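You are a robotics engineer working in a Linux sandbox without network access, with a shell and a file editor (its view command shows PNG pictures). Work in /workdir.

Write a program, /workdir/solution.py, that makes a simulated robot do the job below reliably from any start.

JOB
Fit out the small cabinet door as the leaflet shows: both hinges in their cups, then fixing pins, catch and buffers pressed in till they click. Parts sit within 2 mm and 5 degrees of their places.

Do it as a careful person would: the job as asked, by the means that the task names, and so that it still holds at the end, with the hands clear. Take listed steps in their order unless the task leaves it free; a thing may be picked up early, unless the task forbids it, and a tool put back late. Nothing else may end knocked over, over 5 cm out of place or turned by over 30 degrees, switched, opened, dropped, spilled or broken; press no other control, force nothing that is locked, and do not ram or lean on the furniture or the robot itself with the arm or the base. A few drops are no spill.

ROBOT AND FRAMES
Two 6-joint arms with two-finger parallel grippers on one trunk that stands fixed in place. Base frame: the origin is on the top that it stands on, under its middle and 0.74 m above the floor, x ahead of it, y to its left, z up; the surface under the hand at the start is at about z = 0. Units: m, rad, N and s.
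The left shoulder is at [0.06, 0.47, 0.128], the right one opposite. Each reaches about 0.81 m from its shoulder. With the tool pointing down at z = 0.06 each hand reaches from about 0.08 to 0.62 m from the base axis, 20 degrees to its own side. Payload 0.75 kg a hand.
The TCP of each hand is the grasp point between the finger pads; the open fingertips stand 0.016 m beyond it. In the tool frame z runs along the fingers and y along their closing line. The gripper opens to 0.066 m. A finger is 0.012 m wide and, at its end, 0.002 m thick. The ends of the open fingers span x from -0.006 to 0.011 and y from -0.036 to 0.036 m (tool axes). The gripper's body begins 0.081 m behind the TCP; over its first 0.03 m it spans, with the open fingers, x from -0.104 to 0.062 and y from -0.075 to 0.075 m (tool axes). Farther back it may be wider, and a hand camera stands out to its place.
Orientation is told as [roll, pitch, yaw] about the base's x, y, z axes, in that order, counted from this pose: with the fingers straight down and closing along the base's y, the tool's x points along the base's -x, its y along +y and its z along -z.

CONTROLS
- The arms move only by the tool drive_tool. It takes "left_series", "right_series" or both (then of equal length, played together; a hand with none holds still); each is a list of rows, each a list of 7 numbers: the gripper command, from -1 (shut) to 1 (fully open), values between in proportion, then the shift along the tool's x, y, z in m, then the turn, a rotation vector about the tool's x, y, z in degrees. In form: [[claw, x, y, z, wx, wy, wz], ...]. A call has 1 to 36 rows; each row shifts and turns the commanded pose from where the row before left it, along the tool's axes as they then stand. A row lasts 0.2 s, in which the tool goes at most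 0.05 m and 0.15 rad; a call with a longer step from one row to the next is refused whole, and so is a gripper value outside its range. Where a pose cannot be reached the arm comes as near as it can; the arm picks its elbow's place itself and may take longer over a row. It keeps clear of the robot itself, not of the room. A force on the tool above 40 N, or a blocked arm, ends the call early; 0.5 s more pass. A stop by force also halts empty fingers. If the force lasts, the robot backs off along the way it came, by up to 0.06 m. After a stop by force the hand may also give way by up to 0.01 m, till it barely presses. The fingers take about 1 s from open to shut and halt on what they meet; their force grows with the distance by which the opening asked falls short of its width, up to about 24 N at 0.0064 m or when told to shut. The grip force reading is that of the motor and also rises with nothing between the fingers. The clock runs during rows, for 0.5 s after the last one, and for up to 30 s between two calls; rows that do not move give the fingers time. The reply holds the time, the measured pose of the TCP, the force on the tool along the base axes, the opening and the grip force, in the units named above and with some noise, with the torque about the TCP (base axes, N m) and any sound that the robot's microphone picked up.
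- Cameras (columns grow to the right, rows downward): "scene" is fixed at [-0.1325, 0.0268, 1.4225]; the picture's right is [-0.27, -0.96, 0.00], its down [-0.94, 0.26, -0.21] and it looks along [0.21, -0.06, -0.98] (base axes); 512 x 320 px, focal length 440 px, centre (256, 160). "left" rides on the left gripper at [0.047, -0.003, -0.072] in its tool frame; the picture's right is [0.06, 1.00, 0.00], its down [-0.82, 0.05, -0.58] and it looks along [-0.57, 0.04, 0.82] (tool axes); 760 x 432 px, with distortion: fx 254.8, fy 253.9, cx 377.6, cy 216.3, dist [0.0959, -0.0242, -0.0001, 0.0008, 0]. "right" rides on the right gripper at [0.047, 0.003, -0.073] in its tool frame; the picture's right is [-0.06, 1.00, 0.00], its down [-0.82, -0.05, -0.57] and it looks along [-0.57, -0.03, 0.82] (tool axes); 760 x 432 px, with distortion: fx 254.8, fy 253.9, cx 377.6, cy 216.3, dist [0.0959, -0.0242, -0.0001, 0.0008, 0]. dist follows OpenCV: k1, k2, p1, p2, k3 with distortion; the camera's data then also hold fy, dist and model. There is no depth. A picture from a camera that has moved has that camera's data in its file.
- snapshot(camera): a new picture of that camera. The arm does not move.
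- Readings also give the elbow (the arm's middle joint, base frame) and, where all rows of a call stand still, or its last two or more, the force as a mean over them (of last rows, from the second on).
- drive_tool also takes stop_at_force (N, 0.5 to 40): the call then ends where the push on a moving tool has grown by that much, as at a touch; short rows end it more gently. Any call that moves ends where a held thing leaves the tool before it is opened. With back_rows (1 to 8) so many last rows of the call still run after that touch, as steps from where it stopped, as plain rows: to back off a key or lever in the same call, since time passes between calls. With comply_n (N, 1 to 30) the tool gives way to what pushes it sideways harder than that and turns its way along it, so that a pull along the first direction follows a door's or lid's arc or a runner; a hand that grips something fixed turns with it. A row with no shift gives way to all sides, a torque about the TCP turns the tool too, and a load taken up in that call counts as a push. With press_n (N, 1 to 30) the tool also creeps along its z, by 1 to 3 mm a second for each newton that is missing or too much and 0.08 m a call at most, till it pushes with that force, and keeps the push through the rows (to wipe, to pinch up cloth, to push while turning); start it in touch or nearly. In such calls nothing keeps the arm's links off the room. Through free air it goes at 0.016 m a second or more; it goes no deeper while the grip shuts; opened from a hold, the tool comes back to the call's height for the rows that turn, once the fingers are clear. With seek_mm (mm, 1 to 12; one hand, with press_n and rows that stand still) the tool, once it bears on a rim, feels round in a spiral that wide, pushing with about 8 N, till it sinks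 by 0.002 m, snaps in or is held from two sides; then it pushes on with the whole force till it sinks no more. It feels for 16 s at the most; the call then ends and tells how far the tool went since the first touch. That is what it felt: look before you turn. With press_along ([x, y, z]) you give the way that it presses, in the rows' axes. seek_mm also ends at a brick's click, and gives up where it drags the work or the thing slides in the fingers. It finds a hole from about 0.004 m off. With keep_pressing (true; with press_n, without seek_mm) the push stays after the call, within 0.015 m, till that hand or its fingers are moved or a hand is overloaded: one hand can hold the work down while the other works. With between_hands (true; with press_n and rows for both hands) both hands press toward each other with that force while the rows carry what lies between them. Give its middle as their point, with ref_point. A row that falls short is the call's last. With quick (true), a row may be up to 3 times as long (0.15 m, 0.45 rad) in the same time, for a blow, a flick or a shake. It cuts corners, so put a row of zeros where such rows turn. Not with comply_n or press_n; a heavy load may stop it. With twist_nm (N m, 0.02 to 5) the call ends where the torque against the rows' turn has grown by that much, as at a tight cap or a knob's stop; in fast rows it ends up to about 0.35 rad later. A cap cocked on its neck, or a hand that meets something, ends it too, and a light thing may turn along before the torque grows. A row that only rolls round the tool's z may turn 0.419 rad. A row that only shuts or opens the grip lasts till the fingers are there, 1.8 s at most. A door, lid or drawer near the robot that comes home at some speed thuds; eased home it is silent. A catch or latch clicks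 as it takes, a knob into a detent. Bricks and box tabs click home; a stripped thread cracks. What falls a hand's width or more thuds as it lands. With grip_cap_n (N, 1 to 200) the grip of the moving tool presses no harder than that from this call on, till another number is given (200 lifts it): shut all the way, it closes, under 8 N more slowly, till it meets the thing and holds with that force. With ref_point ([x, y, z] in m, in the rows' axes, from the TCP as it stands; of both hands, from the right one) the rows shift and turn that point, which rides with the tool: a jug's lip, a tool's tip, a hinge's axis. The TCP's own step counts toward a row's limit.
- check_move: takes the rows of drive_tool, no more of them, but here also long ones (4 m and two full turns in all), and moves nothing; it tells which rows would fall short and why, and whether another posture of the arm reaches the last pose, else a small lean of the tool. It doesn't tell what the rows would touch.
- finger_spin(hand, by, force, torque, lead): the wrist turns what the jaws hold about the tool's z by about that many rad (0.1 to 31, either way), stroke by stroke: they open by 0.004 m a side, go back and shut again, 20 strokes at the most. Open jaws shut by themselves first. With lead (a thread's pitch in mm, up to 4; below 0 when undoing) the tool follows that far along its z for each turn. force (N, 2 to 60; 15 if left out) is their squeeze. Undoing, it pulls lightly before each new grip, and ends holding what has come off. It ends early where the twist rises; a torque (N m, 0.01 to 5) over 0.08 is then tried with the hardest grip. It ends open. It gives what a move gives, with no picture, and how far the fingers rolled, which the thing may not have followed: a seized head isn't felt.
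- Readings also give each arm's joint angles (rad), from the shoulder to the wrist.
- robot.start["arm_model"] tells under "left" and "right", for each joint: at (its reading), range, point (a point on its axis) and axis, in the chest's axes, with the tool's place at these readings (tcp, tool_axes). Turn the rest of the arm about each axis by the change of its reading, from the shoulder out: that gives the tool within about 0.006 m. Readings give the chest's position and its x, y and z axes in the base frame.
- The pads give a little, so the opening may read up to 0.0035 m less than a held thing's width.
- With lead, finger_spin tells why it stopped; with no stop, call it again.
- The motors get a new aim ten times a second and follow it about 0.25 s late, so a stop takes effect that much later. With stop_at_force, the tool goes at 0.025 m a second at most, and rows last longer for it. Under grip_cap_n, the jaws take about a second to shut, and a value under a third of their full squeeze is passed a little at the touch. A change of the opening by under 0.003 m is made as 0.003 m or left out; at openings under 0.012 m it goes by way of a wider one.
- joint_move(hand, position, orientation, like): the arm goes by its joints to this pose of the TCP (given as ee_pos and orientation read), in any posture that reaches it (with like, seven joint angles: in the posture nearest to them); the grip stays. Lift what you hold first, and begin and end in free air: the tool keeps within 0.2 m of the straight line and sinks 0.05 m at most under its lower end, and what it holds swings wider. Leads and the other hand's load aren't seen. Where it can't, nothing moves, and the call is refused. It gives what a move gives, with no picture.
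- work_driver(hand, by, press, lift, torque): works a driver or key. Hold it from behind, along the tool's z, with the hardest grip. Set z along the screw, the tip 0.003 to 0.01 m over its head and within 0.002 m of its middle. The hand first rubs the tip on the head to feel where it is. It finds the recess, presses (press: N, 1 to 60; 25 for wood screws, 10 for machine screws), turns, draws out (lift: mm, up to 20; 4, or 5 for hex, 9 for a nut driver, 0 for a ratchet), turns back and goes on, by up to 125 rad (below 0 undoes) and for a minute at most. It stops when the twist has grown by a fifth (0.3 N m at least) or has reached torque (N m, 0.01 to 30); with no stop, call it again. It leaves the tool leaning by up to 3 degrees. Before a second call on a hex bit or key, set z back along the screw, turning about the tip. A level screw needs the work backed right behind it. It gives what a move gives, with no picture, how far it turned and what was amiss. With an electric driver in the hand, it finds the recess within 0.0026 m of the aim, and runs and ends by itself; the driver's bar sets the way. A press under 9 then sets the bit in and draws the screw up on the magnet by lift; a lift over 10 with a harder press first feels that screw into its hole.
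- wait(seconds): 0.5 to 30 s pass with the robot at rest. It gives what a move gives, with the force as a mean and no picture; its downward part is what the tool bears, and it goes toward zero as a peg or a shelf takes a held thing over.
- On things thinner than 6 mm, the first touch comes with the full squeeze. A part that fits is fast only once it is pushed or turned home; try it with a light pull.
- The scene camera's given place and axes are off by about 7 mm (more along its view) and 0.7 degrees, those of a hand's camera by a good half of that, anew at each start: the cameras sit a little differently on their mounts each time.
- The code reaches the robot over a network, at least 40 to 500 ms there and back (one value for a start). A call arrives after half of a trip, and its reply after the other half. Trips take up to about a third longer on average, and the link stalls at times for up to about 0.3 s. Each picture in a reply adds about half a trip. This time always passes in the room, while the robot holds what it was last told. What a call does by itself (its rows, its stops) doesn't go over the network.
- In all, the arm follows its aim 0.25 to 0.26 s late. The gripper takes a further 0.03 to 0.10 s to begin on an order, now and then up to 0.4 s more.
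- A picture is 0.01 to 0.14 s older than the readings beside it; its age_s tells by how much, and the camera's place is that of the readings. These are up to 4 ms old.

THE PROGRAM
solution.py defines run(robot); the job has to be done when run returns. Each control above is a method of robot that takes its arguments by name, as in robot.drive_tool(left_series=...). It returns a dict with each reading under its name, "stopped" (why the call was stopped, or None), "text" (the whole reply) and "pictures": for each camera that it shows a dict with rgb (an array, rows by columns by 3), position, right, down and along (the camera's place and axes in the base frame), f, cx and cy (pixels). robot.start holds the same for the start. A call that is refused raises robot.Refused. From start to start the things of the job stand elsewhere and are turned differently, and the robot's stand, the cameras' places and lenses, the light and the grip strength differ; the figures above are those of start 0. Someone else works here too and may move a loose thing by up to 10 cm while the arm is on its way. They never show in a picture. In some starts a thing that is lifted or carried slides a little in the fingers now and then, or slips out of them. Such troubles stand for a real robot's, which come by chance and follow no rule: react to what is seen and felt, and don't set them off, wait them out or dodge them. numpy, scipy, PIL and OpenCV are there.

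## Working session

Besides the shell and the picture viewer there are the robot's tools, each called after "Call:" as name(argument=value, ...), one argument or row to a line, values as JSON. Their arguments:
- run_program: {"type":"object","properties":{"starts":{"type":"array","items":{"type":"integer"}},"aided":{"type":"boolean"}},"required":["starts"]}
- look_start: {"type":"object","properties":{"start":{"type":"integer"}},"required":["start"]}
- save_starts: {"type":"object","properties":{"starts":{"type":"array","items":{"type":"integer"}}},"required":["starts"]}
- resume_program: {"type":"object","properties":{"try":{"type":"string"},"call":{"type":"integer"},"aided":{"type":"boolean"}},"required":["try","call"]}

Start 0 reads:
t: 0.0
left_ee_pos: [0.352, 0.0443, 0.2117]
left_orientation: [0.012, 0.008, -0.002]
left_wrist_force: [0.3, 0.9, -0.1]
left_ft_torque: [0.0, 0.0, -0.01]
left_grip_width: 0.0661
left_grip_force: 0.1
left_joint angles: [0.97, 0.66, 0.0, 0.63, 0.0, 1.868, 0.967]
left_elbow: [0.191, 0.28, 0.328]
right_ee_pos: [0.3919, -0.2558, 0.2148]
right_orientation: [-0.007, 0.007, 0.003]
right_wrist_force: [0.9, -0.1, -0.3]
right_ft_torque: [0.01, -0.01, 0.0]
right_grip_width: 0.0661
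right_grip_force: 0.0
right_joint angles: [0.574, 0.126, 0.0, 1.457, -0.002, 1.567, 0.571]
right_elbow: [0.1408, -0.417, 0.418]
chest position: [0.0, 0.0001, 0.128]
chest axes: [[1.0, 0.0004, 0.0], [-0.0004, 1.0, 0.0], [0.0, 0.0, 1.0]]
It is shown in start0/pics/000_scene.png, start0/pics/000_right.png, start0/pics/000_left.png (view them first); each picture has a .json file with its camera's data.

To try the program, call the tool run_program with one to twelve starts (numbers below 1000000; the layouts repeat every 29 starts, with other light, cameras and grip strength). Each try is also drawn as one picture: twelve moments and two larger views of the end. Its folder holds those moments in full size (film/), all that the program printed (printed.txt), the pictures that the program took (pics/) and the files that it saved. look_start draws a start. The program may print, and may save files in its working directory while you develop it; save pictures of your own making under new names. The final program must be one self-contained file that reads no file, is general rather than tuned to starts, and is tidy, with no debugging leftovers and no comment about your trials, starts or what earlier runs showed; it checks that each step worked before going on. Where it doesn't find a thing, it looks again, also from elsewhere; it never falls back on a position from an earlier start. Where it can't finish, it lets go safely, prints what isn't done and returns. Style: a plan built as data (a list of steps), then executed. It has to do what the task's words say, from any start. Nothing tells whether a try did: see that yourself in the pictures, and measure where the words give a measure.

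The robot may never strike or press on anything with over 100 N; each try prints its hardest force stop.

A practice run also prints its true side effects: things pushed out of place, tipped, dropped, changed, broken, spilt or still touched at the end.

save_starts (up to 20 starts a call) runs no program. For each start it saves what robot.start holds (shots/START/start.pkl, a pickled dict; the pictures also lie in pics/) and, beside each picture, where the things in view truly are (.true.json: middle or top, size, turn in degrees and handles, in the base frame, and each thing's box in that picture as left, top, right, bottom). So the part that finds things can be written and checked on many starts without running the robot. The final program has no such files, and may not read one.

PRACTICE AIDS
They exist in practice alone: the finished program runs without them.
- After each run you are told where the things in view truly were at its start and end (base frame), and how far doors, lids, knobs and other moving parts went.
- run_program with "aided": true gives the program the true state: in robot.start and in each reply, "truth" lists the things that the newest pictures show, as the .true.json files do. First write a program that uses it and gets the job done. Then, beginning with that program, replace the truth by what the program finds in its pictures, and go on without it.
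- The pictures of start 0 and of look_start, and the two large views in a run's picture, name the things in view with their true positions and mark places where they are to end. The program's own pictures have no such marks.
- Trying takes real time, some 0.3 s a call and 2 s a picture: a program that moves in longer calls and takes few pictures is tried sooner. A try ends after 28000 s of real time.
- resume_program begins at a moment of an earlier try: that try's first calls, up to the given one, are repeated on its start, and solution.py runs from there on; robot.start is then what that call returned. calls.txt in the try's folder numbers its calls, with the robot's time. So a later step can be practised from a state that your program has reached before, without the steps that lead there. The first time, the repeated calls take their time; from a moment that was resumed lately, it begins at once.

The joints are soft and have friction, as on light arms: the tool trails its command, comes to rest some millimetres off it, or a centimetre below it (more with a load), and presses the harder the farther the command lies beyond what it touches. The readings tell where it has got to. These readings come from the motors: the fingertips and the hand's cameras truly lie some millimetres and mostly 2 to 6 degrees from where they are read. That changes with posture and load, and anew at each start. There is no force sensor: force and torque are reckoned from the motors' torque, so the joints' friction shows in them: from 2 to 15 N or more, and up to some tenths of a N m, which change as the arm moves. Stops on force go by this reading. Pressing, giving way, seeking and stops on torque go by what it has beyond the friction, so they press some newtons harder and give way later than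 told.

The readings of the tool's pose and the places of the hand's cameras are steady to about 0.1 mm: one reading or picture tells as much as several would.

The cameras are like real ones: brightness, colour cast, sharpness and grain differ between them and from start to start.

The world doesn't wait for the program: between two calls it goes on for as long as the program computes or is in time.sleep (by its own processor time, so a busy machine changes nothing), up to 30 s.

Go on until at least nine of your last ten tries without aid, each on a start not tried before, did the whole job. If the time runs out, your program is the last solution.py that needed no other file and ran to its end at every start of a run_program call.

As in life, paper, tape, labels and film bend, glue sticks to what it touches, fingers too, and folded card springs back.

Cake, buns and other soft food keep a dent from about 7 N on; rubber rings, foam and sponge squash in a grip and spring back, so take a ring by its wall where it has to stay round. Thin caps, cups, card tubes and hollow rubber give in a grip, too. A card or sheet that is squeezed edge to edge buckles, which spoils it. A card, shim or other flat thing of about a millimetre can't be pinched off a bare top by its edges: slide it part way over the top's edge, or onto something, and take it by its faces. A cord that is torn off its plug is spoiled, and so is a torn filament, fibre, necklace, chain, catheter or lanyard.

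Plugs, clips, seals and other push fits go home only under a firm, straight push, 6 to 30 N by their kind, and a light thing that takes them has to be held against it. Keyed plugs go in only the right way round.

```bash
cd /workdir; ls -laR . | head -50; for f in start0/pics/*.json; do echo $f; cat $f; echo; done; nproc; free -g; python3 -V; pip list 2>/dev/null
```

```text
.:
total 16
drwxr-xr-x  4 agent agent 4096 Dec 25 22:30 .
drwxr-xr-x 22 root  root  4096 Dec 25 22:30 ..
drwxr-xr-x  2 agent agent 4096 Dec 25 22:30 pics
drwxr-xr-x  3 agent agent 4096 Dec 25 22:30 start0

./pics:
total 8
drwxr-xr-x 2 agent agent 4096 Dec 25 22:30 .
drwxr-xr-x 4 agent agent 4096 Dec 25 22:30 ..

./start0:
total 12
drwxr-xr-x 3 agent agent 4096 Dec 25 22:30 .
drwxr-xr-x 4 agent agent 4096 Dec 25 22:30 ..
drwxr-xr-x 2 agent agent 4096 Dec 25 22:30 pics

./start0/pics:
total 1020
drwxr-xr-x 2 agent agent   4096 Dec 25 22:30 .
drwxr-xr-x 3 agent agent   4096 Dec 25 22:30 ..
-rw-r--r-- 1 agent agent    277 Jan  1  1970 000_left.json
-rw-r--r-- 1 agent agent 383239 Jan  1  1970 000_left.png
-rw-r--r-- 1 agent agent    280 Jan  1  1970 000_right.json
-rw-r--r-- 1 agent agent 377127 Jan  1  1970 000_right.png
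-rw-r--r-- 1 agent agent    197 Jan  1  1970 000_scene.json
-rw-r--r-- 1 agent agent 255216 Jan  1  1970 000_scene.png
start0/pics/000_left.json
{"position": [0.3058, 0.0409, 0.2844], "right": [-0.0582, 0.9982, 0.0134], "down": [0.8208, 0.0403, 0.5699], "along": [0.5683, 0.0441, -0.8217], "f": 254.8, "cx": 377.6, "cy": 216.3, "fy": 253.9, "dist": [0.0959, -0.0242, -0.0001, 0.0008, 0], "model": "radial", "age_s": 0.033}
start0/pics/000_right.json
{"position": [0.3449, -0.2533, 0.2873], "right": [0.0571, 0.9984, -0.0062], "down": [0.8201, -0.0433, 0.5705], "along": [0.5693, -0.0377, -0.8212], "f": 254.8, "cx": 377.6, "cy": 216.3, "fy": 253.9, "dist": [0.0959, -0.0242, -0.0001, 0.0008, 0], "model": "radial", "age_s": 0.039}
start0/pics/000_scene.json
{"position": [-0.1325, 0.0268, 1.4225], "right": [-0.2663, -0.9639, 0.0], "down": [-0.9416, 0.2601, -0.214], "along": [0.2062, -0.057, -0.9768], "f": 439.6, "cx": 256.0, "cy": 160.0, "age_s": 0.04}
2
               total        used        free      shared  buff/cache   available
Mem:               3           0           3           0           0           3
Swap:              0           0           0
Python 3.13.15
```

View /workdir/start0/pics/000_scene.png

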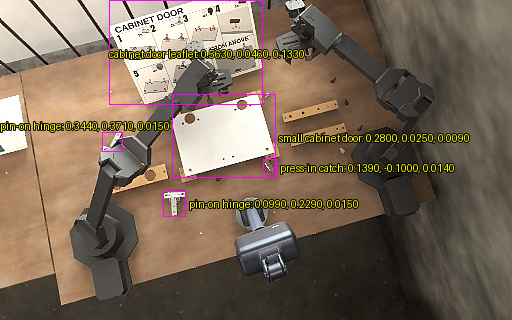

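View /workdir/start0/pics/000_right.png

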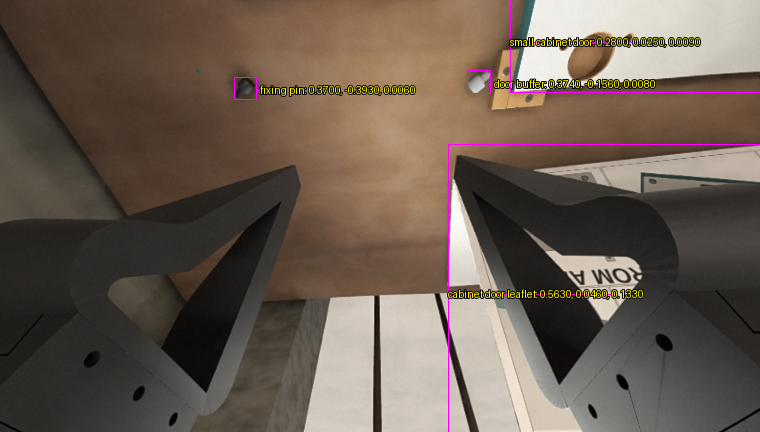

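View /workdir/start0/pics/000_left.png

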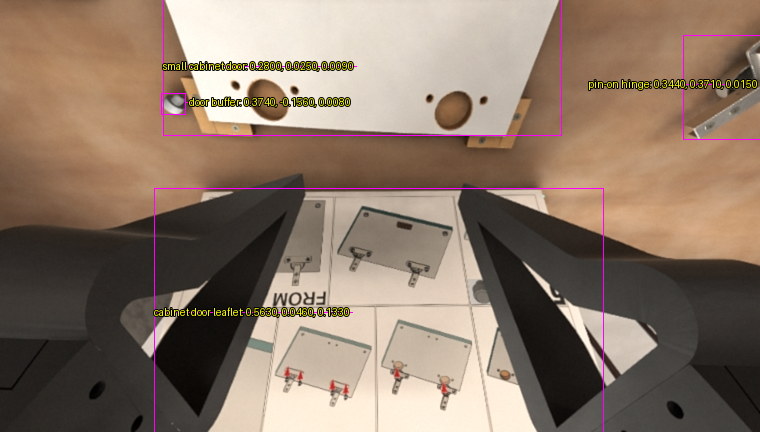

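Call:
save_starts(
  starts=[0,1,2,3,4,5,6,7,8,9,10,11,12,13,14,15,16,17,18,19],
)

```text
shots/0: start.pkl, pics/000_scene.true.json, pics/000_right.true.json, pics/000_left.true.json
shots/1: start.pkl, pics/000_scene.true.json, pics/000_right.true.json, pics/000_left.true.json
shots/2: start.pkl, pics/000_scene.true.json, pics/000_right.true.json, pics/000_left.true.json
shots/3: start.pkl, pics/000_scene.true.json, pics/000_right.true.json, pics/000_left.true.json
shots/4: start.pkl, pics/000_scene.true.json, pics/000_right.true.json, pics/000_left.true.json
shots/5: start.pkl, pics/000_scene.true.json, pics/000_right.true.json, pics/000_left.true.json
shots/6: start.pkl, pics/000_scene.true.json, pics/000_right.true.json, pics/000_left.true.json
shots/7: start.pkl, pics/000_scene.true.json, pics/000_right.true.json, pics/000_left.true.json
shots/8: start.pkl, pics/000_scene.true.json, pics/000_right.true.json, pics/000_left.true.json
shots/9: start.pkl, pics/000_scene.true.json, pics/000_right.true.json, pics/000_left.true.json
shots/10: start.pkl, pics/000_scene.true.json, pics/000_right.true.json, pics/000_left.true.json
shots/11: start.pkl, pics/000_scene.true.json, pics/000_right.true.json, pics/000_left.true.json
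shots/12: start.pkl, pics/000_scene.true.json, pics/000_right.true.json, pics/000_left.true.json
shots/13: start.pkl, pics/000_scene.true.json, pics/000_right.true.json, pics/000_left.true.json
shots/14: start.pkl, pics/000_scene.true.json, pics/000_right.true.json, pics/000_left.true.json
shots/15: start.pkl, pics/000_scene.true.json, pics/000_right.true.json, pics/000_left.true.json
shots/16: start.pkl, pics/000_scene.true.json, pics/000_right.true.json, pics/000_left.true.json
shots/17: start.pkl, pics/000_scene.true.json, pics/000_right.true.json, pics/000_left.true.json
shots/18: start.pkl, pics/000_scene.true.json, pics/000_right.true.json, pics/000_left.true.json
shots/19: start.pkl, pics/000_scene.true.json, pics/000_right.true.json, pics/000_left.true.json
```

Call:
look_start(
  start=1,
)

```text
t: 0.0
left_ee_pos: [0.3959, 0.4706, 0.2366]
left_orientation: [0.002, 0.012, -0.002]
left_wrist_force: [0.8, 0.5, 0.7]
left_ft_torque: [0.01, -0.05, -0.01]
left_grip_width: 0.066
left_grip_force: 0.1
left_joint angles: [0.0, -0.07, 0.0, 1.625, -0.002, 1.599, -0.003]
left_elbow: [0.0979, 0.4699, 0.4309]
right_ee_pos: [0.3955, -0.4542, 0.2417]
right_orientation: [-0.002, 0.009, 0.002]
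right_wrist_force: [0.1, 0.5, 0.1]
right_ft_torque: [0.02, -0.02, 0.0]
right_grip_width: 0.066
right_grip_force: 0.1
right_joint angles: [0.049, -0.072, 0.0, 1.609, -0.002, 1.613, 0.045]
right_elbow: [0.098, -0.468, 0.4321]
chest position: [0.0, 0.0, 0.128]
chest axes: [[1.0, 0.0, 0.0], [0.0, 1.0, 0.0], [0.0, 0.0, 1.0]]
pictures: runs/002_start1/pics/000_scene.png, runs/002_start1/pics/000_right.png, runs/002_start1/pics/000_left.png
```

```bash
cd /workdir; ls shots/0 shots/0/pics; for c in scene left right; do cat shots/0/pics/000_$c.true.json; echo; done; python3 -c "
import pickle,numpy as np
d=pickle.load(open('shots/0/start.pkl','rb'))
for k,v in d.items():
    if k=='pictures':
        for c,p in v.items(): print(c,{a:(b.shape if a=='rgb' else b) for a,b in p.items()})
    else: print(k,':',v)
"; python3 -c "
import cv2,scipy,numpy,PIL;print(cv2.__version__,scipy.__version__,numpy.__version__,PIL.__version__)
import importlib
for m in ['matplotlib','sklearn','torch','mujoco','skimage','numba']:
    try: importlib.import_module(m);print(m,'ok')
    except Exception as e: print(m,'no')
"; which gcc g++ cc
```

```text
shots/0:
pics
start.pkl

shots/0/pics:
000_left.json
000_left.png
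000_left.true.json
000_right.json
000_right.png
000_right.true.json
000_scene.json
000_scene.png
000_scene.true.json
{"time_s": 0.0, "things": [{"name": "pin-on hinge", "centre": [0.099, 0.229, 0.015], "size": [0.068, 0.075, 0.03], "yaw": 80.0, "tilt": 0, "foot_top_z": [0.0, 0.031], "box": [163, 191, 185, 216]}, {"name": "pin-on hinge", "centre": [0.344, 0.371, 0.015], "size": [0.068, 0.075, 0.03], "yaw": -127.0, "tilt": 0, "foot_top_z": [0.0, 0.031], "box": [102, 132, 122, 151]}, {"name": "fixing pin", "centre": [0.37, -0.393, 0.006], "size": [0.012, 0.012, 0.023], "yaw": -56.0, "tilt": 90, "foot_top_z": [0.0, 0.012]}, {"name": "door buffer", "centre": [0.374, -0.156, 0.008], "size": [0.015, 0.015, 0.02], "yaw": 129.0, "tilt": 90, "foot_top_z": [0.0, 0.015]}, {"name": "press-in catch", "centre": [0.139, -0.1, 0.014], "size": [0.046, 0.016, 0.023], "yaw": -159.0, "tilt": 90, "foot_top_z": [0.0, 0.027], "box": [263, 159, 276, 173]}, {"name": "small cabinet door", "centre": [0.28, 0.025, 0.009], "size": [0.3, 0.21, 0.018], "yaw": -90.0, "tilt": 0, "foot_top_z": [0.0, 0.018], "box": [172, 94, 275, 177]}, {"name": "cabinet door leaflet", "centre": [0.563, 0.046, 0.133], "size": [0.42, 0.193, 0.265], "yaw": -87.0, "tilt": 0, "foot_top_z": [0.0, 0.265], "box": [109, 0, 262, 104]}]}
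{"time_s": 0.0, "things": [{"name": "pin-on hinge", "centre": [0.099, 0.229, 0.015], "size": [0.068, 0.075, 0.03], "yaw": 80.0, "tilt": 0, "foot_top_z": [0.0, 0.031]}, {"name": "pin-on hinge", "centre": [0.344, 0.371, 0.015], "size": [0.068, 0.075, 0.03], "yaw": -127.0, "tilt": 0, "foot_top_z": [0.0, 0.031], "box": [683, 35, 775, 139]}, {"name": "fixing pin", "centre": [0.37, -0.393, 0.006], "size": [0.012, 0.012, 0.023], "yaw": -56.0, "tilt": 90, "foot_top_z": [0.0, 0.012]}, {"name": "door buffer", "centre": [0.374, -0.156, 0.008], "size": [0.015, 0.015, 0.02], "yaw": 129.0, "tilt": 90, "foot_top_z": [0.0, 0.015], "box": [161, 93, 185, 114]}, {"name": "press-in catch", "centre": [0.139, -0.1, 0.014], "size": [0.046, 0.016, 0.023], "yaw": -159.0, "tilt": 90, "foot_top_z": [0.0, 0.027]}, {"name": "small cabinet door", "centre": [0.28, 0.025, 0.009], "size": [0.3, 0.21, 0.018], "yaw": -90.0, "tilt": 0, "foot_top_z": [0.0, 0.018], "box": [163, -7, 561, 135]}, {"name": "cabinet door leaflet", "centre": [0.563, 0.046, 0.133], "size": [0.42, 0.193, 0.265], "yaw": -87.0, "tilt": 0, "foot_top_z": [0.0, 0.265], "box": [154, 188, 603, 440]}]}
{"time_s": 0.0, "things": [{"name": "pin-on hinge", "centre": [0.099, 0.229, 0.015], "size": [0.068, 0.075, 0.03], "yaw": 80.0, "tilt": 0, "foot_top_z": [0.0, 0.031]}, {"name": "pin-on hinge", "centre": [0.344, 0.371, 0.015], "size": [0.068, 0.075, 0.03], "yaw": -127.0, "tilt": 0, "foot_top_z": [0.0, 0.031]}, {"name": "fixing pin", "centre": [0.37, -0.393, 0.006], "size": [0.012, 0.012, 0.023], "yaw": -56.0, "tilt": 90, "foot_top_z": [0.0, 0.012], "box": [234, 77, 256, 99]}, {"name": "door buffer", "centre": [0.374, -0.156, 0.008], "size": [0.015, 0.015, 0.02], "yaw": 129.0, "tilt": 90, "foot_top_z": [0.0, 0.015], "box": [467, 70, 490, 93]},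 {"name": "press-in catch", "centre": [0.139, -0.1, 0.014], "size": [0.046, 0.016, 0.023], "yaw": -159.0, "tilt": 90, "foot_top_z": [0.0, 0.027]}, {"name": "small cabinet door", "centre": [0.28, 0.025, 0.009], "size": [0.3, 0.21, 0.018], "yaw": -90.0, "tilt": 0, "foot_top_z": [0.0, 0.018], "box": [510, -8, 775, 92]}, {"name": "cabinet door leaflet", "centre": [0.563, 0.046, 0.133], "size": [0.42, 0.193, 0.265], "yaw": -87.0, "tilt": 0, "foot_top_z": [0.0, 0.265], "box": [448, 144, 775, 440]}]}
stopped : None
text : t: 0.0
left_ee_pos: [0.352, 0.0443, 0.2117]
left_orientation: [0.012, 0.008, -0.002]
left_wrist_force: [0.3, 0.9, -0.1]
left_ft_torque: [0.0, 0.0, -0.01]
left_grip_width: 0.0661
left_grip_force: 0.1
left_joint angles: [0.97, 0.66, 0.0, 0.63, 0.0, 1.868, 0.967]
left_elbow: [0.191, 0.28, 0.328]
right_ee_pos: [0.3919, -0.2558, 0.2148]
right_orientation: [-0.007, 0.007, 0.003]
right_wrist_force: [0.9, -0.1, -0.3]
right_ft_torque: [0.01, -0.01, 0.0]
right_grip_width: 0.0661
right_grip_force: 0.0
right_joint angles: [0.574, 0.126, 0.0, 1.457, -0.002, 1.567, 0.571]
right_elbow: [0.1408, -0.417, 0.418]
chest position: [0.0, 0.0001, 0.128]
chest axes: [[1.0, 0.0004, 0.0], [-0.0004, 1.0, 0.0], [0.0, 0.0, 1.0]]
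t : 0.0
left_ee_pos : [0.352, 0.0443, 0.2117]
left_orientation : [0.012, 0.008, -0.002]
left_wrist_force : [0.3, 0.9, -0.1]
left_ft_torque : [0.0, 0.0, -0.01]
left_grip_width : 0.0661
left_grip_force : 0.1
left_joint angles : [0.97, 0.66, 0.0, 0.63, 0.0, 1.868, 0.967]
left_elbow : [0.191, 0.28, 0.328]
right_ee_pos : [0.3919, -0.2558, 0.2148]
right_orientation : [-0.007, 0.007, 0.003]
right_wrist_force : [0.9, -0.1, -0.3]
right_ft_torque : [0.01, -0.01, 0.0]
right_grip_width : 0.0661
right_grip_force : 0.0
right_joint angles : [0.574, 0.126, 0.0, 1.457, -0.002, 1.567, 0.571]
right_elbow : [0.1408, -0.417, 0.418]
chest position : [0.0, 0.0001, 0.128]
chest axes : [[1.0, 0.0004, 0.0], [-0.0004, 1.0, 0.0], [0.0, 0.0, 1.0]]
scene {'position': array([-0.1325,  0.0268,  1.4225]), 'right': array([-0.2663, -0.9639,  0.    ]), 'down': array([-0.9416,  0.2601, -0.214 ]), 'along': array([ 0.2062, -0.057 , -0.9768]), 'f': 439.6, 'cx': 256.0, 'cy': 160.0, 'age_s': 0.04, 'rgb': (320, 512, 3)}
right {'position': array([ 0.3449, -0.2533,  0.2873]), 'right': array([ 0.0571,  0.9984, -0.0062]), 'down': array([ 0.8201, -0.0433,  0.5705]), 'along': array([ 0.5693, -0.0377, -0.8212]), 'f': 254.8, 'cx': 377.6, 'cy': 216.3, 'fy': 253.9, 'dist': array([ 0.0959, -0.0242, -0.0001,  0.0008,  0.    ]), 'model': 'radial', 'age_s': 0.039, 'rgb': (432, 760, 3)}
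left {'position': array([0.3058, 0.0409, 0.2844]), 'right': array([-0.0582,  0.9982,  0.0134]), 'down': array([0.8208, 0.0403, 0.5699]), 'along': array([ 0.5683,  0.0441, -0.8217]), 'f': 254.8, 'cx': 377.6, 'cy': 216.3, 'fy': 253.9, 'dist': array([ 0.0959, -0.0242, -0.0001,  0.0008,  0.    ]), 'model': 'radial', 'age_s': 0.033, 'rgb': (432, 760, 3)}
arm_model : {'left': {'at': [0.9697, 0.66026, 0.0, 0.63059, 0.00017, 1.86663, 0.96709], 'range': [[-3.05433, 3.05433], [-1.81514, 1.22173], [0.0, 0.0], [0.03491, 3.10669], [-3.05433, 3.05433], [-1.8326, 2.19911], [-3.05433, 3.05433]], 'point': [[0.06, 0.47, -0.048], [0.06, 0.47, 0.0], [0.06, 0.47, 0.0], [0.1906, 0.2795, 0.2005], [0.2993, 0.1209, 0.2558], [0.3537, 0.0417, 0.2834], [0.3527, 0.043, 0.1787]], 'axis': [[0.0, 0.0, -1.0], [0.8247, 0.5655, 0.0], [0.0, 0.0, 0.0], [0.8247, 0.5655, 0.0], [-0.5435, 0.7926, -0.2764], [0.8248, 0.5655, -0.0002], [0.0091, -0.0129, 0.9999]], 'slides': [False, False, False, False, False, False, False], 'tcp': [0.3519, 0.0443, 0.0837], 'tool_axes': [[-1.0, 0.0019, 0.0083], [0.002, 0.9999, 0.0129], [-0.0083, 0.0129, -0.9999]]}, 'right': {'at': [0.57369, 0.12566, 0.0, 1.45787, -0.00105, 1.56783, 0.5702], 'range': [[-3.05433, 3.05433], [-1.81514, 1.22173], [0.0, 0.0], [0.03491, 3.10669], [-3.05433, 3.05433], [-1.8326, 2.19911], [-3.05433, 3.05433]], 'point': [[0.06, -0.47, -0.048], [0.06, -0.47, 0.0], [0.06, -0.47, 0.0], [0.1412, -0.4175, 0.2902], [0.3092, -0.309, 0.2876], [0.3932, -0.2547, 0.2864], [0.3924, -0.2554, 0.1816]], 'axis': [[0.0, 0.0, 1.0], [-0.5427, 0.8399, 0.0], [0.0, 0.0, 0.0], [-0.5427, 0.8399, 0.0], [0.8399, 0.5427, -0.0128], [-0.5427, 0.8399, -0.001], [-0.0078, -0.0062, -1.0]], 'slides': [False, False, False, False, False, False, False], 'tcp': [0.3917, -0.256, 0.0866], 'tool_axes':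 [[-1.0, -0.0027, 0.007], [-0.0027, 1.0, -0.0062], [-0.007, -0.0062, -1.0]]}}
4.12.0 1.16.1 2.3.5 12.3.0
matplotlib no
sklearn no
torch no
mujoco ok
skimage no
numba nowhich: no gcc in (/usr/local/sbin:/usr/local/bin:/usr/sbin:/usr/bin:/sbin:/bin)
which: no g++ in (/usr/local/sbin:/usr/local/bin:/usr/sbin:/usr/bin:/sbin:/bin)
which: no cc in (/usr/local/sbin:/usr/local/bin:/usr/sbin:/usr/bin:/sbin:/bin)
```

View /workdir/runs/002_start1/pics/000_scene.png

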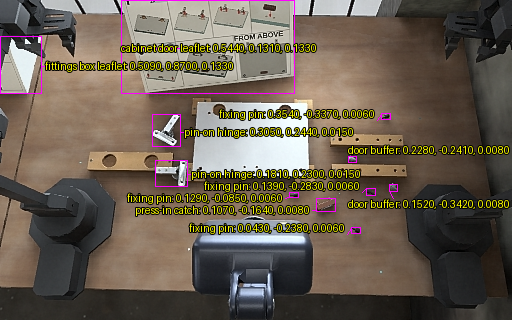

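```bash
cd /workdir; mkdir -p v; cat > mont.py <<'E'
import sys,cv2,numpy as np
def mont(files,out,cols=2,scale=1.0):
    ims=[cv2.imread(f) if isinstance(f,str) else f for f in files]
    ims=[cv2.resize(i,None,fx=scale,fy=scale,interpolation=cv2.INTER_CUBIC if scale>1 else cv2.INTER_AREA) for i in ims]
    h=max(i.shape[0] for i in ims);w=max(i.shape[1] for i in ims)
    rows=(len(ims)+cols-1)//cols
    M=np.zeros((rows*h,cols*w,3),np.uint8)
    for k,i in enumerate(ims):
        M[k//cols*h:k//cols*h+i.shape[0],k%cols*w:k%cols*w+i.shape[1]]=i
    cv2.imwrite(out,M)
if __name__=='__main__':
    mont(sys.argv[4:],sys.argv[1],int(sys.argv[2]),float(sys.argv[3]))
E
python3 mont.py v/a.png 3 1.2 shots/{0,1,2,3,4,5,6,7,8}/pics/000_scene.png
python3 mont.py v/b.png 3 1.2 shots/{9,10,11,12,13,14,15,16,17}/pics/000_scene.png
python3 - <<'E'
import json,pickle
for s in range(20):
    d=pickle.load(open(f'/workdir/shots/{s}/start.pkl','rb'))
    print('---',s,d['left_ee_pos'],d['right_ee_pos'])
    print('; '.join(f"{t['name'].split()[-1]} {t['centre']} y{t['yaw']:.0f} t{t['tilt']}" for t in json.load(open(f'/workdir/shots/{s}/pics/000_scene.true.json'))['things']))
E
```

```text
--- 0 [0.352, 0.0443, 0.2117] [0.3919, -0.2558, 0.2148]
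hinge [0.099, 0.229, 0.015] y80 t0; hinge [0.344, 0.371, 0.015] y-127 t0; pin [0.37, -0.393, 0.006] y-56 t90; buffer [0.374, -0.156, 0.008] y129 t90; catch [0.139, -0.1, 0.014] y-159 t90; door [0.28, 0.025, 0.009] y-90 t0; leaflet [0.563, 0.046, 0.133] y-87 t0
--- 1 [0.3959, 0.4706, 0.2366] [0.3955, -0.4542, 0.2417]
hinge [0.181, 0.23, 0.015] y0 t0; hinge [0.305, 0.244, 0.015] y-118 t0; pin [0.139, -0.283, 0.006] y-126 t90; pin [0.043, -0.238, 0.006] y64 t90; pin [0.354, -0.337, 0.006] y114 t90; pin [0.129, -0.085, 0.006] y89 t90; buffer [0.152, -0.342, 0.008] y-138 t90; buffer [0.228, -0.241, 0.008] y-109 t90; catch [0.107, -0.164, 0.008] y-69 t90; leaflet [0.544, 0.131, 0.133] y-82 t0; leaflet [0.509, 0.87, 0.133] y-90 t0
--- 2 [0.3965, 0.4697, 0.2571] [0.316, -0.3388, 0.2609]
hinge [0.391, 0.201, 0.015] y-42 t0; hinge [0.079, 0.133, 0.015] y-5 t0; pin [0.511, -0.336, 0.006] y24 t90; buffer [0.381, -0.355, 0.008] y36 t90; catch [0.169, -0.214, 0.008] y76 t90; door [0.33, -0.025, 0.009] y-90 t0; leaflet [0.559, 0.82, 0.133] y-90 t0
--- 3 [0.2902, 0.0034, 0.2116] [0.302, -0.2898, 0.2987]
hinge [0.28, 0.403, 0.015] y-176 t0; hinge [0.064, 0.145, 0.015] y39 t0; pin [0.095, -0.134, 0.006] y-109 t90; pin [0.159, -0.184, 0.006] y30 t90; pin [0.295, -0.274, 0.006] y-42 t90; pin [0.086, -0.024, 0.006] y13 t90; buffer [0.417, -0.241, 0.008] y-11 t90; buffer [0.406, -0.292, 0.008] y-20 t90; catch [0.163, -0.316, 0.008] y-42 t90; door [0.33, -0.025, 0.009] y-90 t0; leaflet [0.569, 0.078, 0.133] y-91 t0
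--- 4 [0.29, 0.001, 0.212] [0.3617, -0.361, 0.3091]
hinge [0.381, 0.212, 0.015] y50 t0; hinge [0.093, 0.226, 0.015] y-35 t0; pin [0.288, -0.376, 0.006] y93 t90; buffer [0.423, -0.337, 0.008] y-16 t90; buffer [0.391, -0.436, 0.008] y-87 t90; catch [0.38, -0.267, 0.008] y85 t90; door [0.33, -0.025, 0.009] y-90 t0; leaflet [0.587, -0.093, 0.133] y-84 t0
--- 5 [0.29, -0.0046, 0.2115] [0.3259, -0.3896, 0.343]
hinge [0.311, 0.396, 0.015] y51 t0; hinge [0.159, 0.185, 0.015] y-26 t0; pin [0.354, -0.496, 0.006] y60 t90; pin [0.47, -0.413, 0.006] y-35 t90; pin [0.266, -0.441, 0.006] y-158 t90; buffer [0.385, -0.293, 0.008] y-105 t90; catch [0.22, -0.49, 0.008] y-169 t90; door [0.33, -0.025, 0.009] y-90 t0; leaflet [0.6, 0.028, 0.133] y-96 t0
--- 6 [0.2902, -0.0009, 0.2126] [0.3649, -0.4755, 0.3087]
hinge [0.26, 0.289, 0.013] y-9 t24; pin [0.343, -0.292, 0.006] y11 t90; catch [0.337, -0.403, 0.008] y39 t90; door [0.28, 0.025, 0.009] y-90 t0; leaflet [0.539, -0.033, 0.133] y-88 t0
--- 7 [0.3967, 0.4694, 0.2907] [0.3038, -0.4483, 0.2958]
hinge [0.292, 0.204, 0.016] y146 t7; hinge [0.149, 0.344, 0.015] y-70 t0; pin [0.281, -0.325, 0.006] y164 t90; pin [0.205, -0.44, 0.006] y115 t90; pin [0.395, -0.42, 0.006] y16 t90; buffer [0.214, -0.315, 0.008] y134 t90; buffer [0.154, -0.379, 0.008] y6 t90; catch [0.162, -0.133, 0.008] y176 t90; leaflet [0.559, 0.82, 0.133] y-90 t0
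--- 8 [0.2897, -0.0101, 0.2113] [0.2765, -0.3142, 0.3431]
hinge [0.344, 0.202, 0.015] y13 t0; pin [0.431, -0.286, 0.006] y104 t90; pin [0.397, -0.271, 0.006] y-100 t90; buffer [0.275, -0.477, 0.008] y149 t90; catch [0.158, -0.244, 0.008] y-96 t90; door [0.28, -0.025, 0.009] y-90 t0; leaflet [0.55, 0.097, 0.133] y-84 t0
--- 9 [0.3957, 0.4693, 0.2043] [0.2961, -0.3587, 0.327]
hinge [0.141, 0.333, 0.015] y66 t8; hinge [0.411, 0.213, 0.015] y-100 t0; pin [0.325, -0.402, 0.006] y8 t90; pin [0.215, -0.509, 0.006] y-57 t90; buffer [0.335, -0.29, 0.008] y-99 t90; catch [0.236, -0.26, 0.008] y-5 t90; leaflet [0.508, 0.77, 0.133] y-90 t0; door [0.28, -0.075, 0.009] y-90 t0; leaflet [0.534, -0.07, 0.133] y-99 t0
--- 10 [0.2902, 0.007, 0.2118] [0.3098, -0.3189, 0.2405]
hinge [0.373, 0.217, 0.015] y29 t0; hinge [0.41, 0.355, 0.015] y-22 t0; pin [0.361, -0.378, 0.006] y-85 t90; pin [0.073, -0.071, 0.006] y-97 t90; pin [0.402, -0.351, 0.006] y1 t90; buffer [0.186, -0.112, 0.008] y-21 t90; buffer [0.189, -0.435, 0.008] y-6 t90; catch [0.205, -0.322, 0.008] y-54 t90; door [0.33, -0.025, 0.009] y-90 t0; leaflet [0.574, 0.086, 0.133] y-90 t0
--- 11 [0.3966, 0.4704, 0.2728] [0.322, -0.3603, 0.2778]
hinge [0.232, 0.358, 0.015] y-57 t0; hinge [0.109, 0.13, 0.015] y172 t0; pin [0.38, -0.204, 0.006] y35 t90; pin [0.43, -0.294, 0.006] y-70 t90; pin [0.377, -0.347, 0.006] y175 t90; pin [0.378, -0.311, 0.006] y-162 t90; buffer [0.276, -0.453, 0.007] y0 t64; catch [0.204, -0.421, 0.008] y88 t90; leaflet [0.584, -0.088, 0.133] y-82 t0; leaflet [0.558, 0.82, 0.133] y-90 t0; door [0.33, -0.025, 0.009] y-90 t0
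--- 12 [0.3955, 0.47, 0.2047] [0.2864, -0.4395, 0.3042]
hinge [0.076, 0.234, 0.015] y-130 t0; hinge [0.276, 0.278, 0.013] y-56 t25; pin [0.352, -0.306, 0.006] y-154 t90; pin [0.228, -0.452, 0.006] y-45 t90; buffer [0.248, -0.403, 0.008] y37 t90; catch [0.137, -0.216, 0.008] y27 t90; leaflet [0.509, 0.87, 0.133] y-90 t0
--- 13 [0.2898, -0.0013, 0.2121] [0.2846, -0.211, 0.3151]
hinge [0.328, 0.251, 0.015] y95 t0; hinge [0.435, 0.37, 0.015] y-135 t0; pin [0.379, -0.32, 0.006] y-134 t90; pin [0.113, -0.359, 0.006] y142 t90; pin [0.116, -0.139, 0.006] y112 t90; pin [0.159, -0.217, 0.006] y150 t90; buffer [0.153, -0.023, 0.008] y70 t90; buffer [0.149, -0.278, 0.008] y-141 t90; catch [0.236, -0.28, 0.008] y48 t90; door [0.28, 0.025, 0.009] y-90 t0; leaflet [0.532, -0.024, 0.133] y-95 t0
--- 14 [0.3967, 0.4697, 0.2796] [0.2816, -0.3645, 0.2851]
hinge [0.335, 0.208, 0.013] y-117 t24; hinge [0.183, 0.372, 0.015] y125 t0; pin [0.38, -0.216, 0.006] y-175 t90; pin [0.344, -0.468, 0.006] y74 t90; pin [0.394, -0.294, 0.006] y126 t90; buffer [0.274, -0.247, 0.008] y-107 t90; catch [0.301, -0.429, 0.008] y95 t90; leaflet [0.558, 0.82, 0.133] y-90 t0; door [0.33, -0.025, 0.009] y-90 t0
--- 15 [0.3968, 0.4708, 0.2629] [0.3049, -0.4605, 0.2693]
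hinge [0.446, 0.291, 0.015] y-76 t0; hinge [0.23, 0.444, 0.013] y57 t24; pin [0.373, -0.236, 0.006] y-31 t90; pin [0.266, -0.464, 0.006] y42 t90; pin [0.366, -0.393, 0.006] y100 t90; buffer [0.414, -0.357, 0.008] y31 t90; catch [0.418, -0.29, 0.008] y97 t90; leaflet [0.559, 0.82, 0.133] y-90 t0
--- 16 [0.3964, 0.4705, 0.254] [0.3383, -0.4279, 0.2582]
hinge [0.297, 0.299, 0.015] y42 t0; hinge [0.23, 0.474, 0.015] y71 t0; pin [0.144, -0.011, 0.006] y-165 t90; pin [0.339, -0.199, 0.006] y105 t90; buffer [0.292, -0.154, 0.008] y82 t90; catch [0.331, -0.391, 0.008] y157 t90; leaflet [0.509, 0.87, 0.133] y-90 t0
--- 17 [0.2901, -0.0052, 0.2118] [0.2834, -0.363, 0.3299]
hinge [0.384, 0.224, 0.015] y-118 t0; hinge [0.219, 0.431, 0.015] y-48 t0; pin [0.384, -0.211, 0.006] y-30 t90; pin [0.186, -0.287, 0.006] y76 t90; pin [0.381, -0.34, 0.006] y-165 t90; pin [0.102, -0.121, 0.006] y60 t90; buffer [0.389, -0.43, 0.008] y105 t90; buffer [0.178, -0.129, 0.008] y-164 t90; catch [0.296, -0.483, 0.008] y-17 t90; door [0.33, -0.025, 0.009] y-90 t0; leaflet [0.59, 0.015, 0.133] y-100 t0
--- 18 [0.2898, 0.0151, 0.2123] [0.327, -0.3034, 0.2804]
hinge [0.145, 0.232, 0.015] y-88 t0; hinge [0.364, 0.278, 0.015] y18 t0; pin [0.156, 0.012, 0.006] y50 t90; pin [0.376, -0.178, 0.006] y-96 t90; pin [0.41, -0.19, 0.006] y109 t90; buffer [0.302, -0.386, 0.008] y-142 t90; buffer [0.361, -0.326, 0.008] y66 t90; catch [0.267, -0.17, 0.008] y-34 t90; door [0.33, 0.025, 0.009] y-90 t0; leaflet [0.555, 0.111, 0.133] y-90 t0
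--- 19 [0.2903, -0.0034, 0.2123] [0.3469, -0.4512, 0.3331]
hinge [0.281, 0.274, 0.013] y-42 t24; hinge [0.104, 0.246, 0.015] y51 t0; pin [0.386, -0.175, 0.006] y18 t90; pin [0.336, -0.214, 0.006] y-59 t90; pin [0.244, -0.201, 0.006] y89 t90; buffer [0.261, -0.16, 0.008] y-36 t90; buffer [0.155, -0.361, 0.008] y-105 t90; catch [0.128, -0.248, 0.008] y-99 t90; door [0.28, 0.025, 0.009] y-90 t0; leaflet [0.545, -0.002, 0.133] y-81 t0
```

View /workdir/v/a.png

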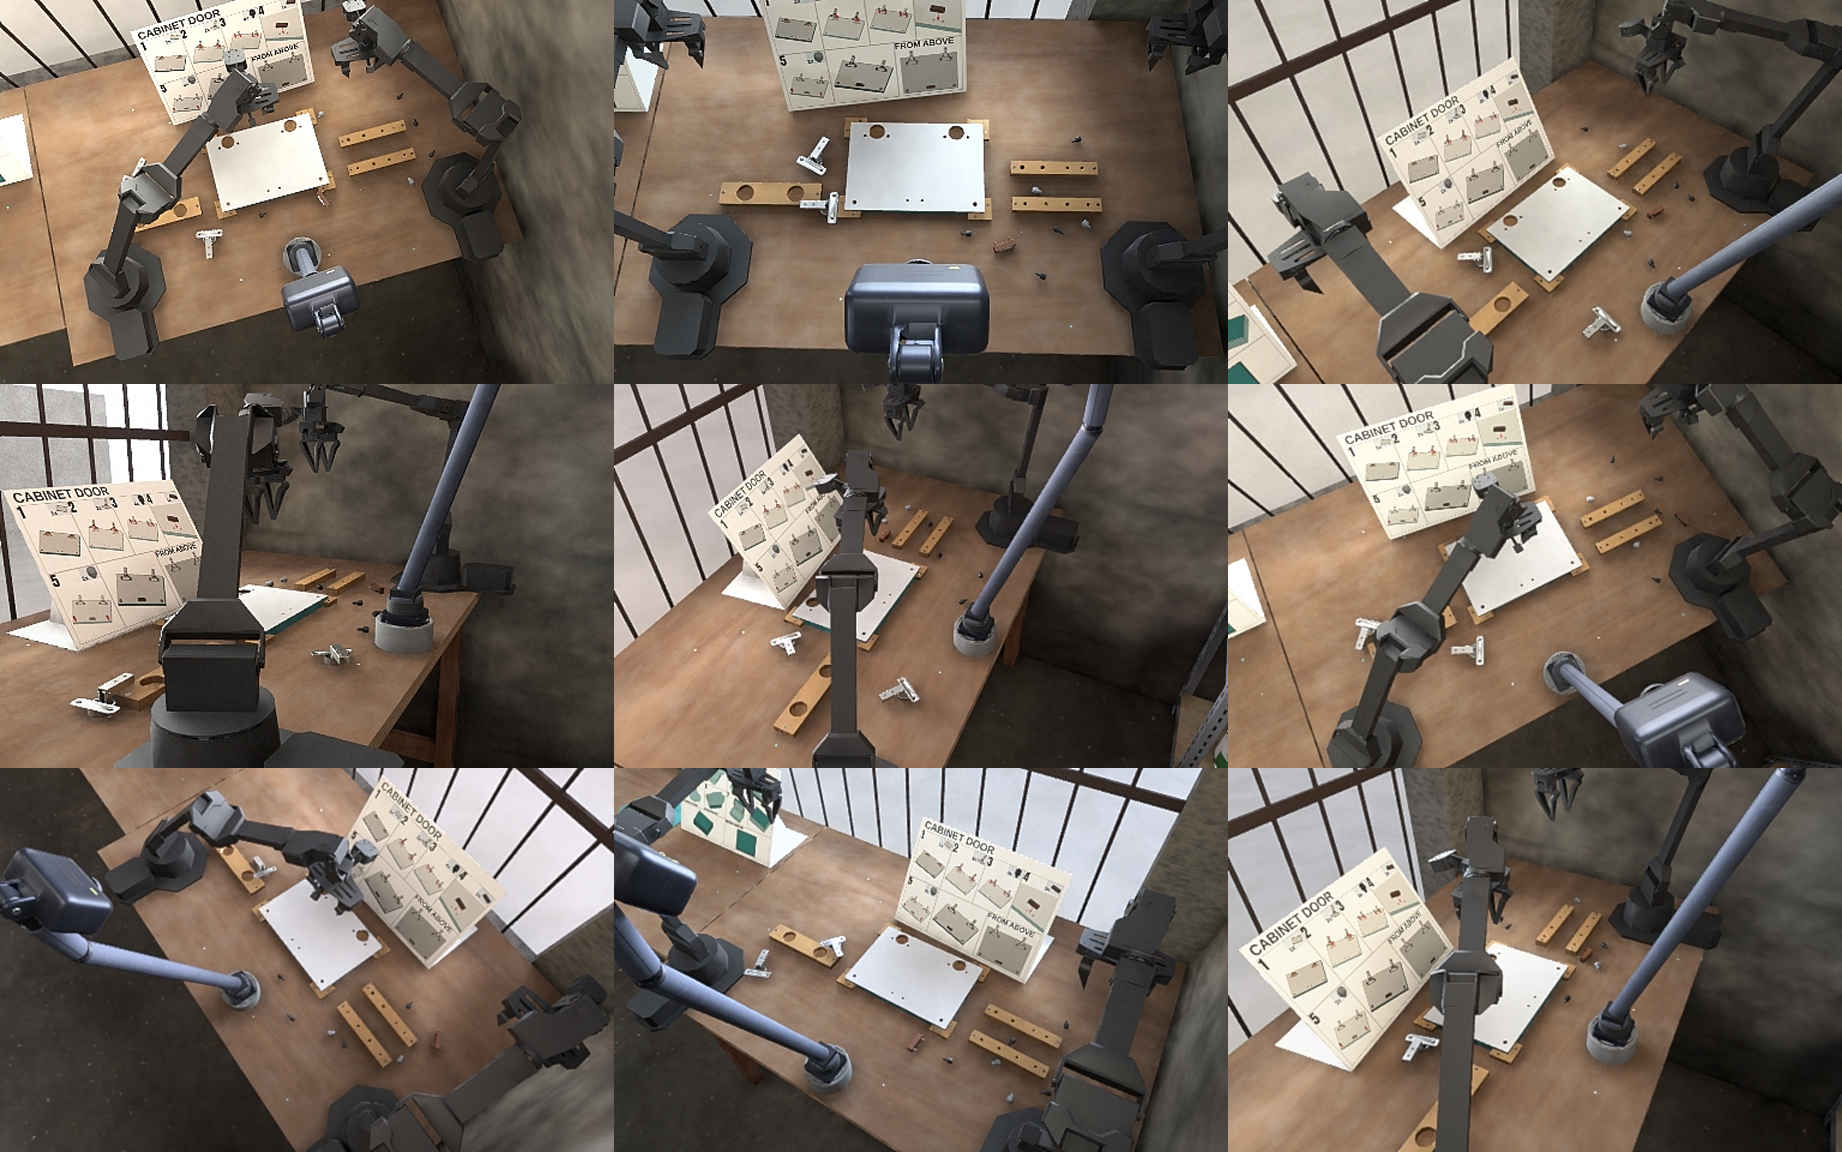

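View /workdir/v/b.png

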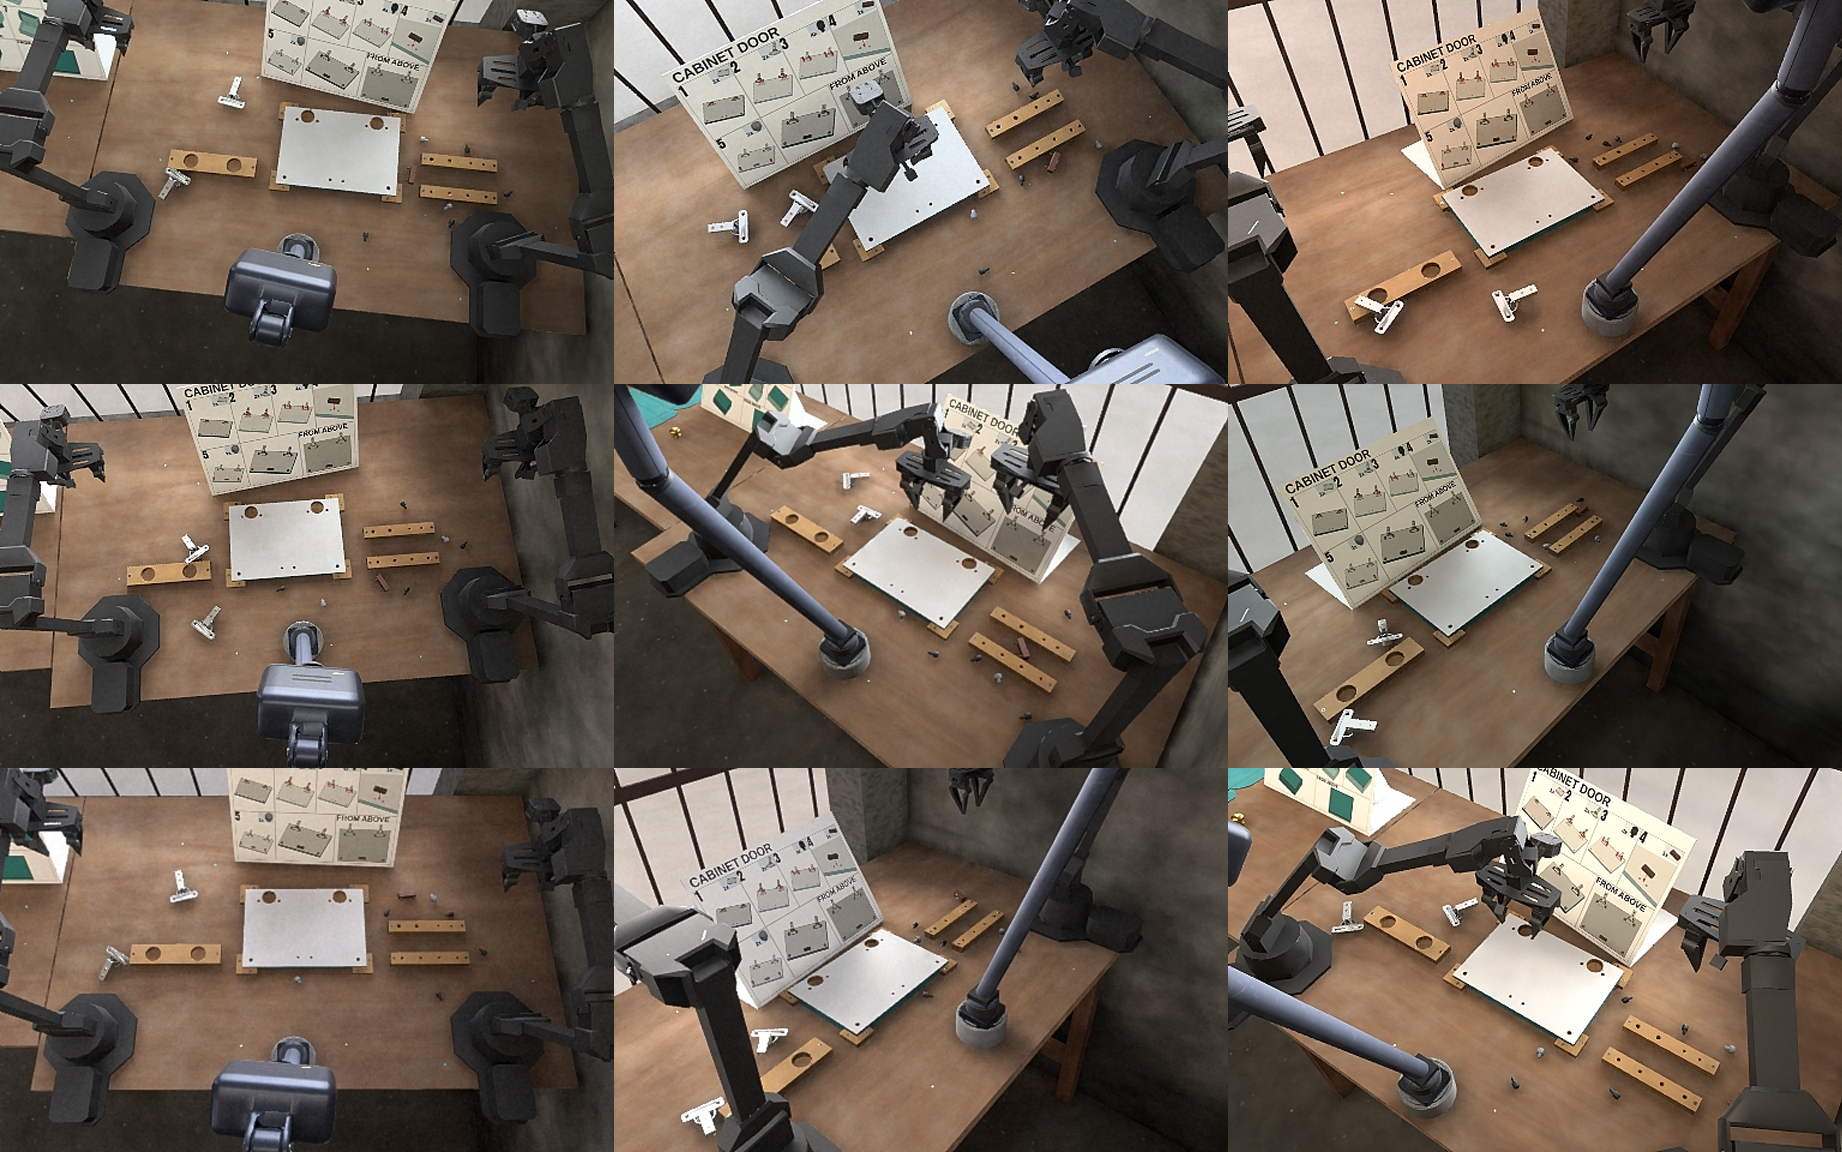

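```bash
cd /workdir; mkdir -p dev; cat > dev/base.py <<'E'
import numpy as np, cv2, pickle, time
from scipy.spatial.transform import Rotation as Rot
R0=np.diag([-1.,1.,-1.])
def rpy2R(o): return Rot.from_euler('xyz',o).as_matrix()@R0
def R2rpy(R): return Rot.from_matrix(R@R0).as_euler('xyz')
def ori(yaw=0,pitch=0,roll=0): return rpy2R(np.radians([roll,pitch,yaw]))
class Bot:
    def __init__(s,robot):
        s.r=robot; s.last=robot.start; s.log=[]; s.claw={'left':1,'right':1}
    def rec(s,name,kw,out):
        s.last=out
        s.log.append((name,kw,{k:(v if k!='pictures' else {c:{a:b for a,b in p.items()} for c,p in v.items()}) for k,v in out.items()}))
        return out
    def call(s,name,**kw):
        return s.rec(name,kw,getattr(s.r,name)(**kw))
    def pose(s,h):
        return np.array(s.last[h+'_ee_pos']),rpy2R(s.last[h+'_orientation'])
    def rows(s,p0,Ra,p1,Rb,claw,step=0.04,astep=0.13):
        rv=Rot.from_matrix(Ra.T@Rb).as_rotvec()
        n=int(max(1,np.ceil(np.linalg.norm(p1-p0)/step),np.ceil(np.linalg.norm(rv)/astep)))
        rows=[];R=Ra
        for i in range(n):
            rows.append([claw,*(R.T@(p1-p0)/n),*np.degrees(rv/n)]);R=R@Rot.from_rotvec(rv/n).as_matrix()
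        return [[float(x) for x in r] for r in rows]
    def move(s,h,p,R,step=0.04,**kw):
        p0,Ra=s.pose(h)
        rows=s.rows(p0,Ra,np.array(p,float),R,s.claw[h],step)
        for i in range(0,len(rows),36): o=s.call('drive_tool',**{h+'_series':rows[i:i+36]},**kw)
        return o
    def save(s,n='log.pkl'): pickle.dump(s.log,open(n,'wb'))
E
cat > dev/e1.py <<'E'
def run(robot):
    b=Bot(robot)
    print(robot.start.keys()); print(dir(robot))
    print(robot.start['truth'])
    def go(h,p,R):
        o=b.move(h,p,R)
        q,Rq=b.pose(h)
        print(h,np.round(p,3),'err mm',np.round((q-p)*1000,1),'deg',np.round(np.degrees(Rot.from_matrix(Rq@R.T).as_rotvec()),1),o['stopped'],list(o['pictures']),o['t'])
        return o
    o=go('left',[0.33,0.13,0.22],ori(0,-20))
    print(o['text'])
    b.call('snapshot',camera='left')
    o=go('left',[0.40,0.20,0.21],ori(0,-20)); b.call('snapshot',camera='left')
    o=go('left',[0.40,0.06,0.21],ori(0,-20)); b.call('snapshot',camera='left')
    o=go('left',[0.30,0.24,0.15],ori(0,0)); b.call('snapshot',camera='left')
    o=go('left',[0.305,0.244,0.07],ori(0,0)); b.call('snapshot',camera='left')
    o=go('left',[0.181,0.23,0.07],ori(-30,0)); b.call('snapshot',camera='left')
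    o=go('left',[0.25,0.4,0.2],ori(0,0));
    for p in [[0.354,-0.337],[0.228,-0.241],[0.107,-0.164],[0.129,-0.085]]:
        go('right',p+[0.12],ori(40,0))
        go('right',p+[0.04],ori(40,0)); o=b.call('snapshot',camera='right')
        go('right',p+[0.12],ori(40,0))
    print(o['text']); print(o['truth'])
    b.save()
E
cat dev/base.py dev/e1.py > solution.py
```

```text
(no output)
```

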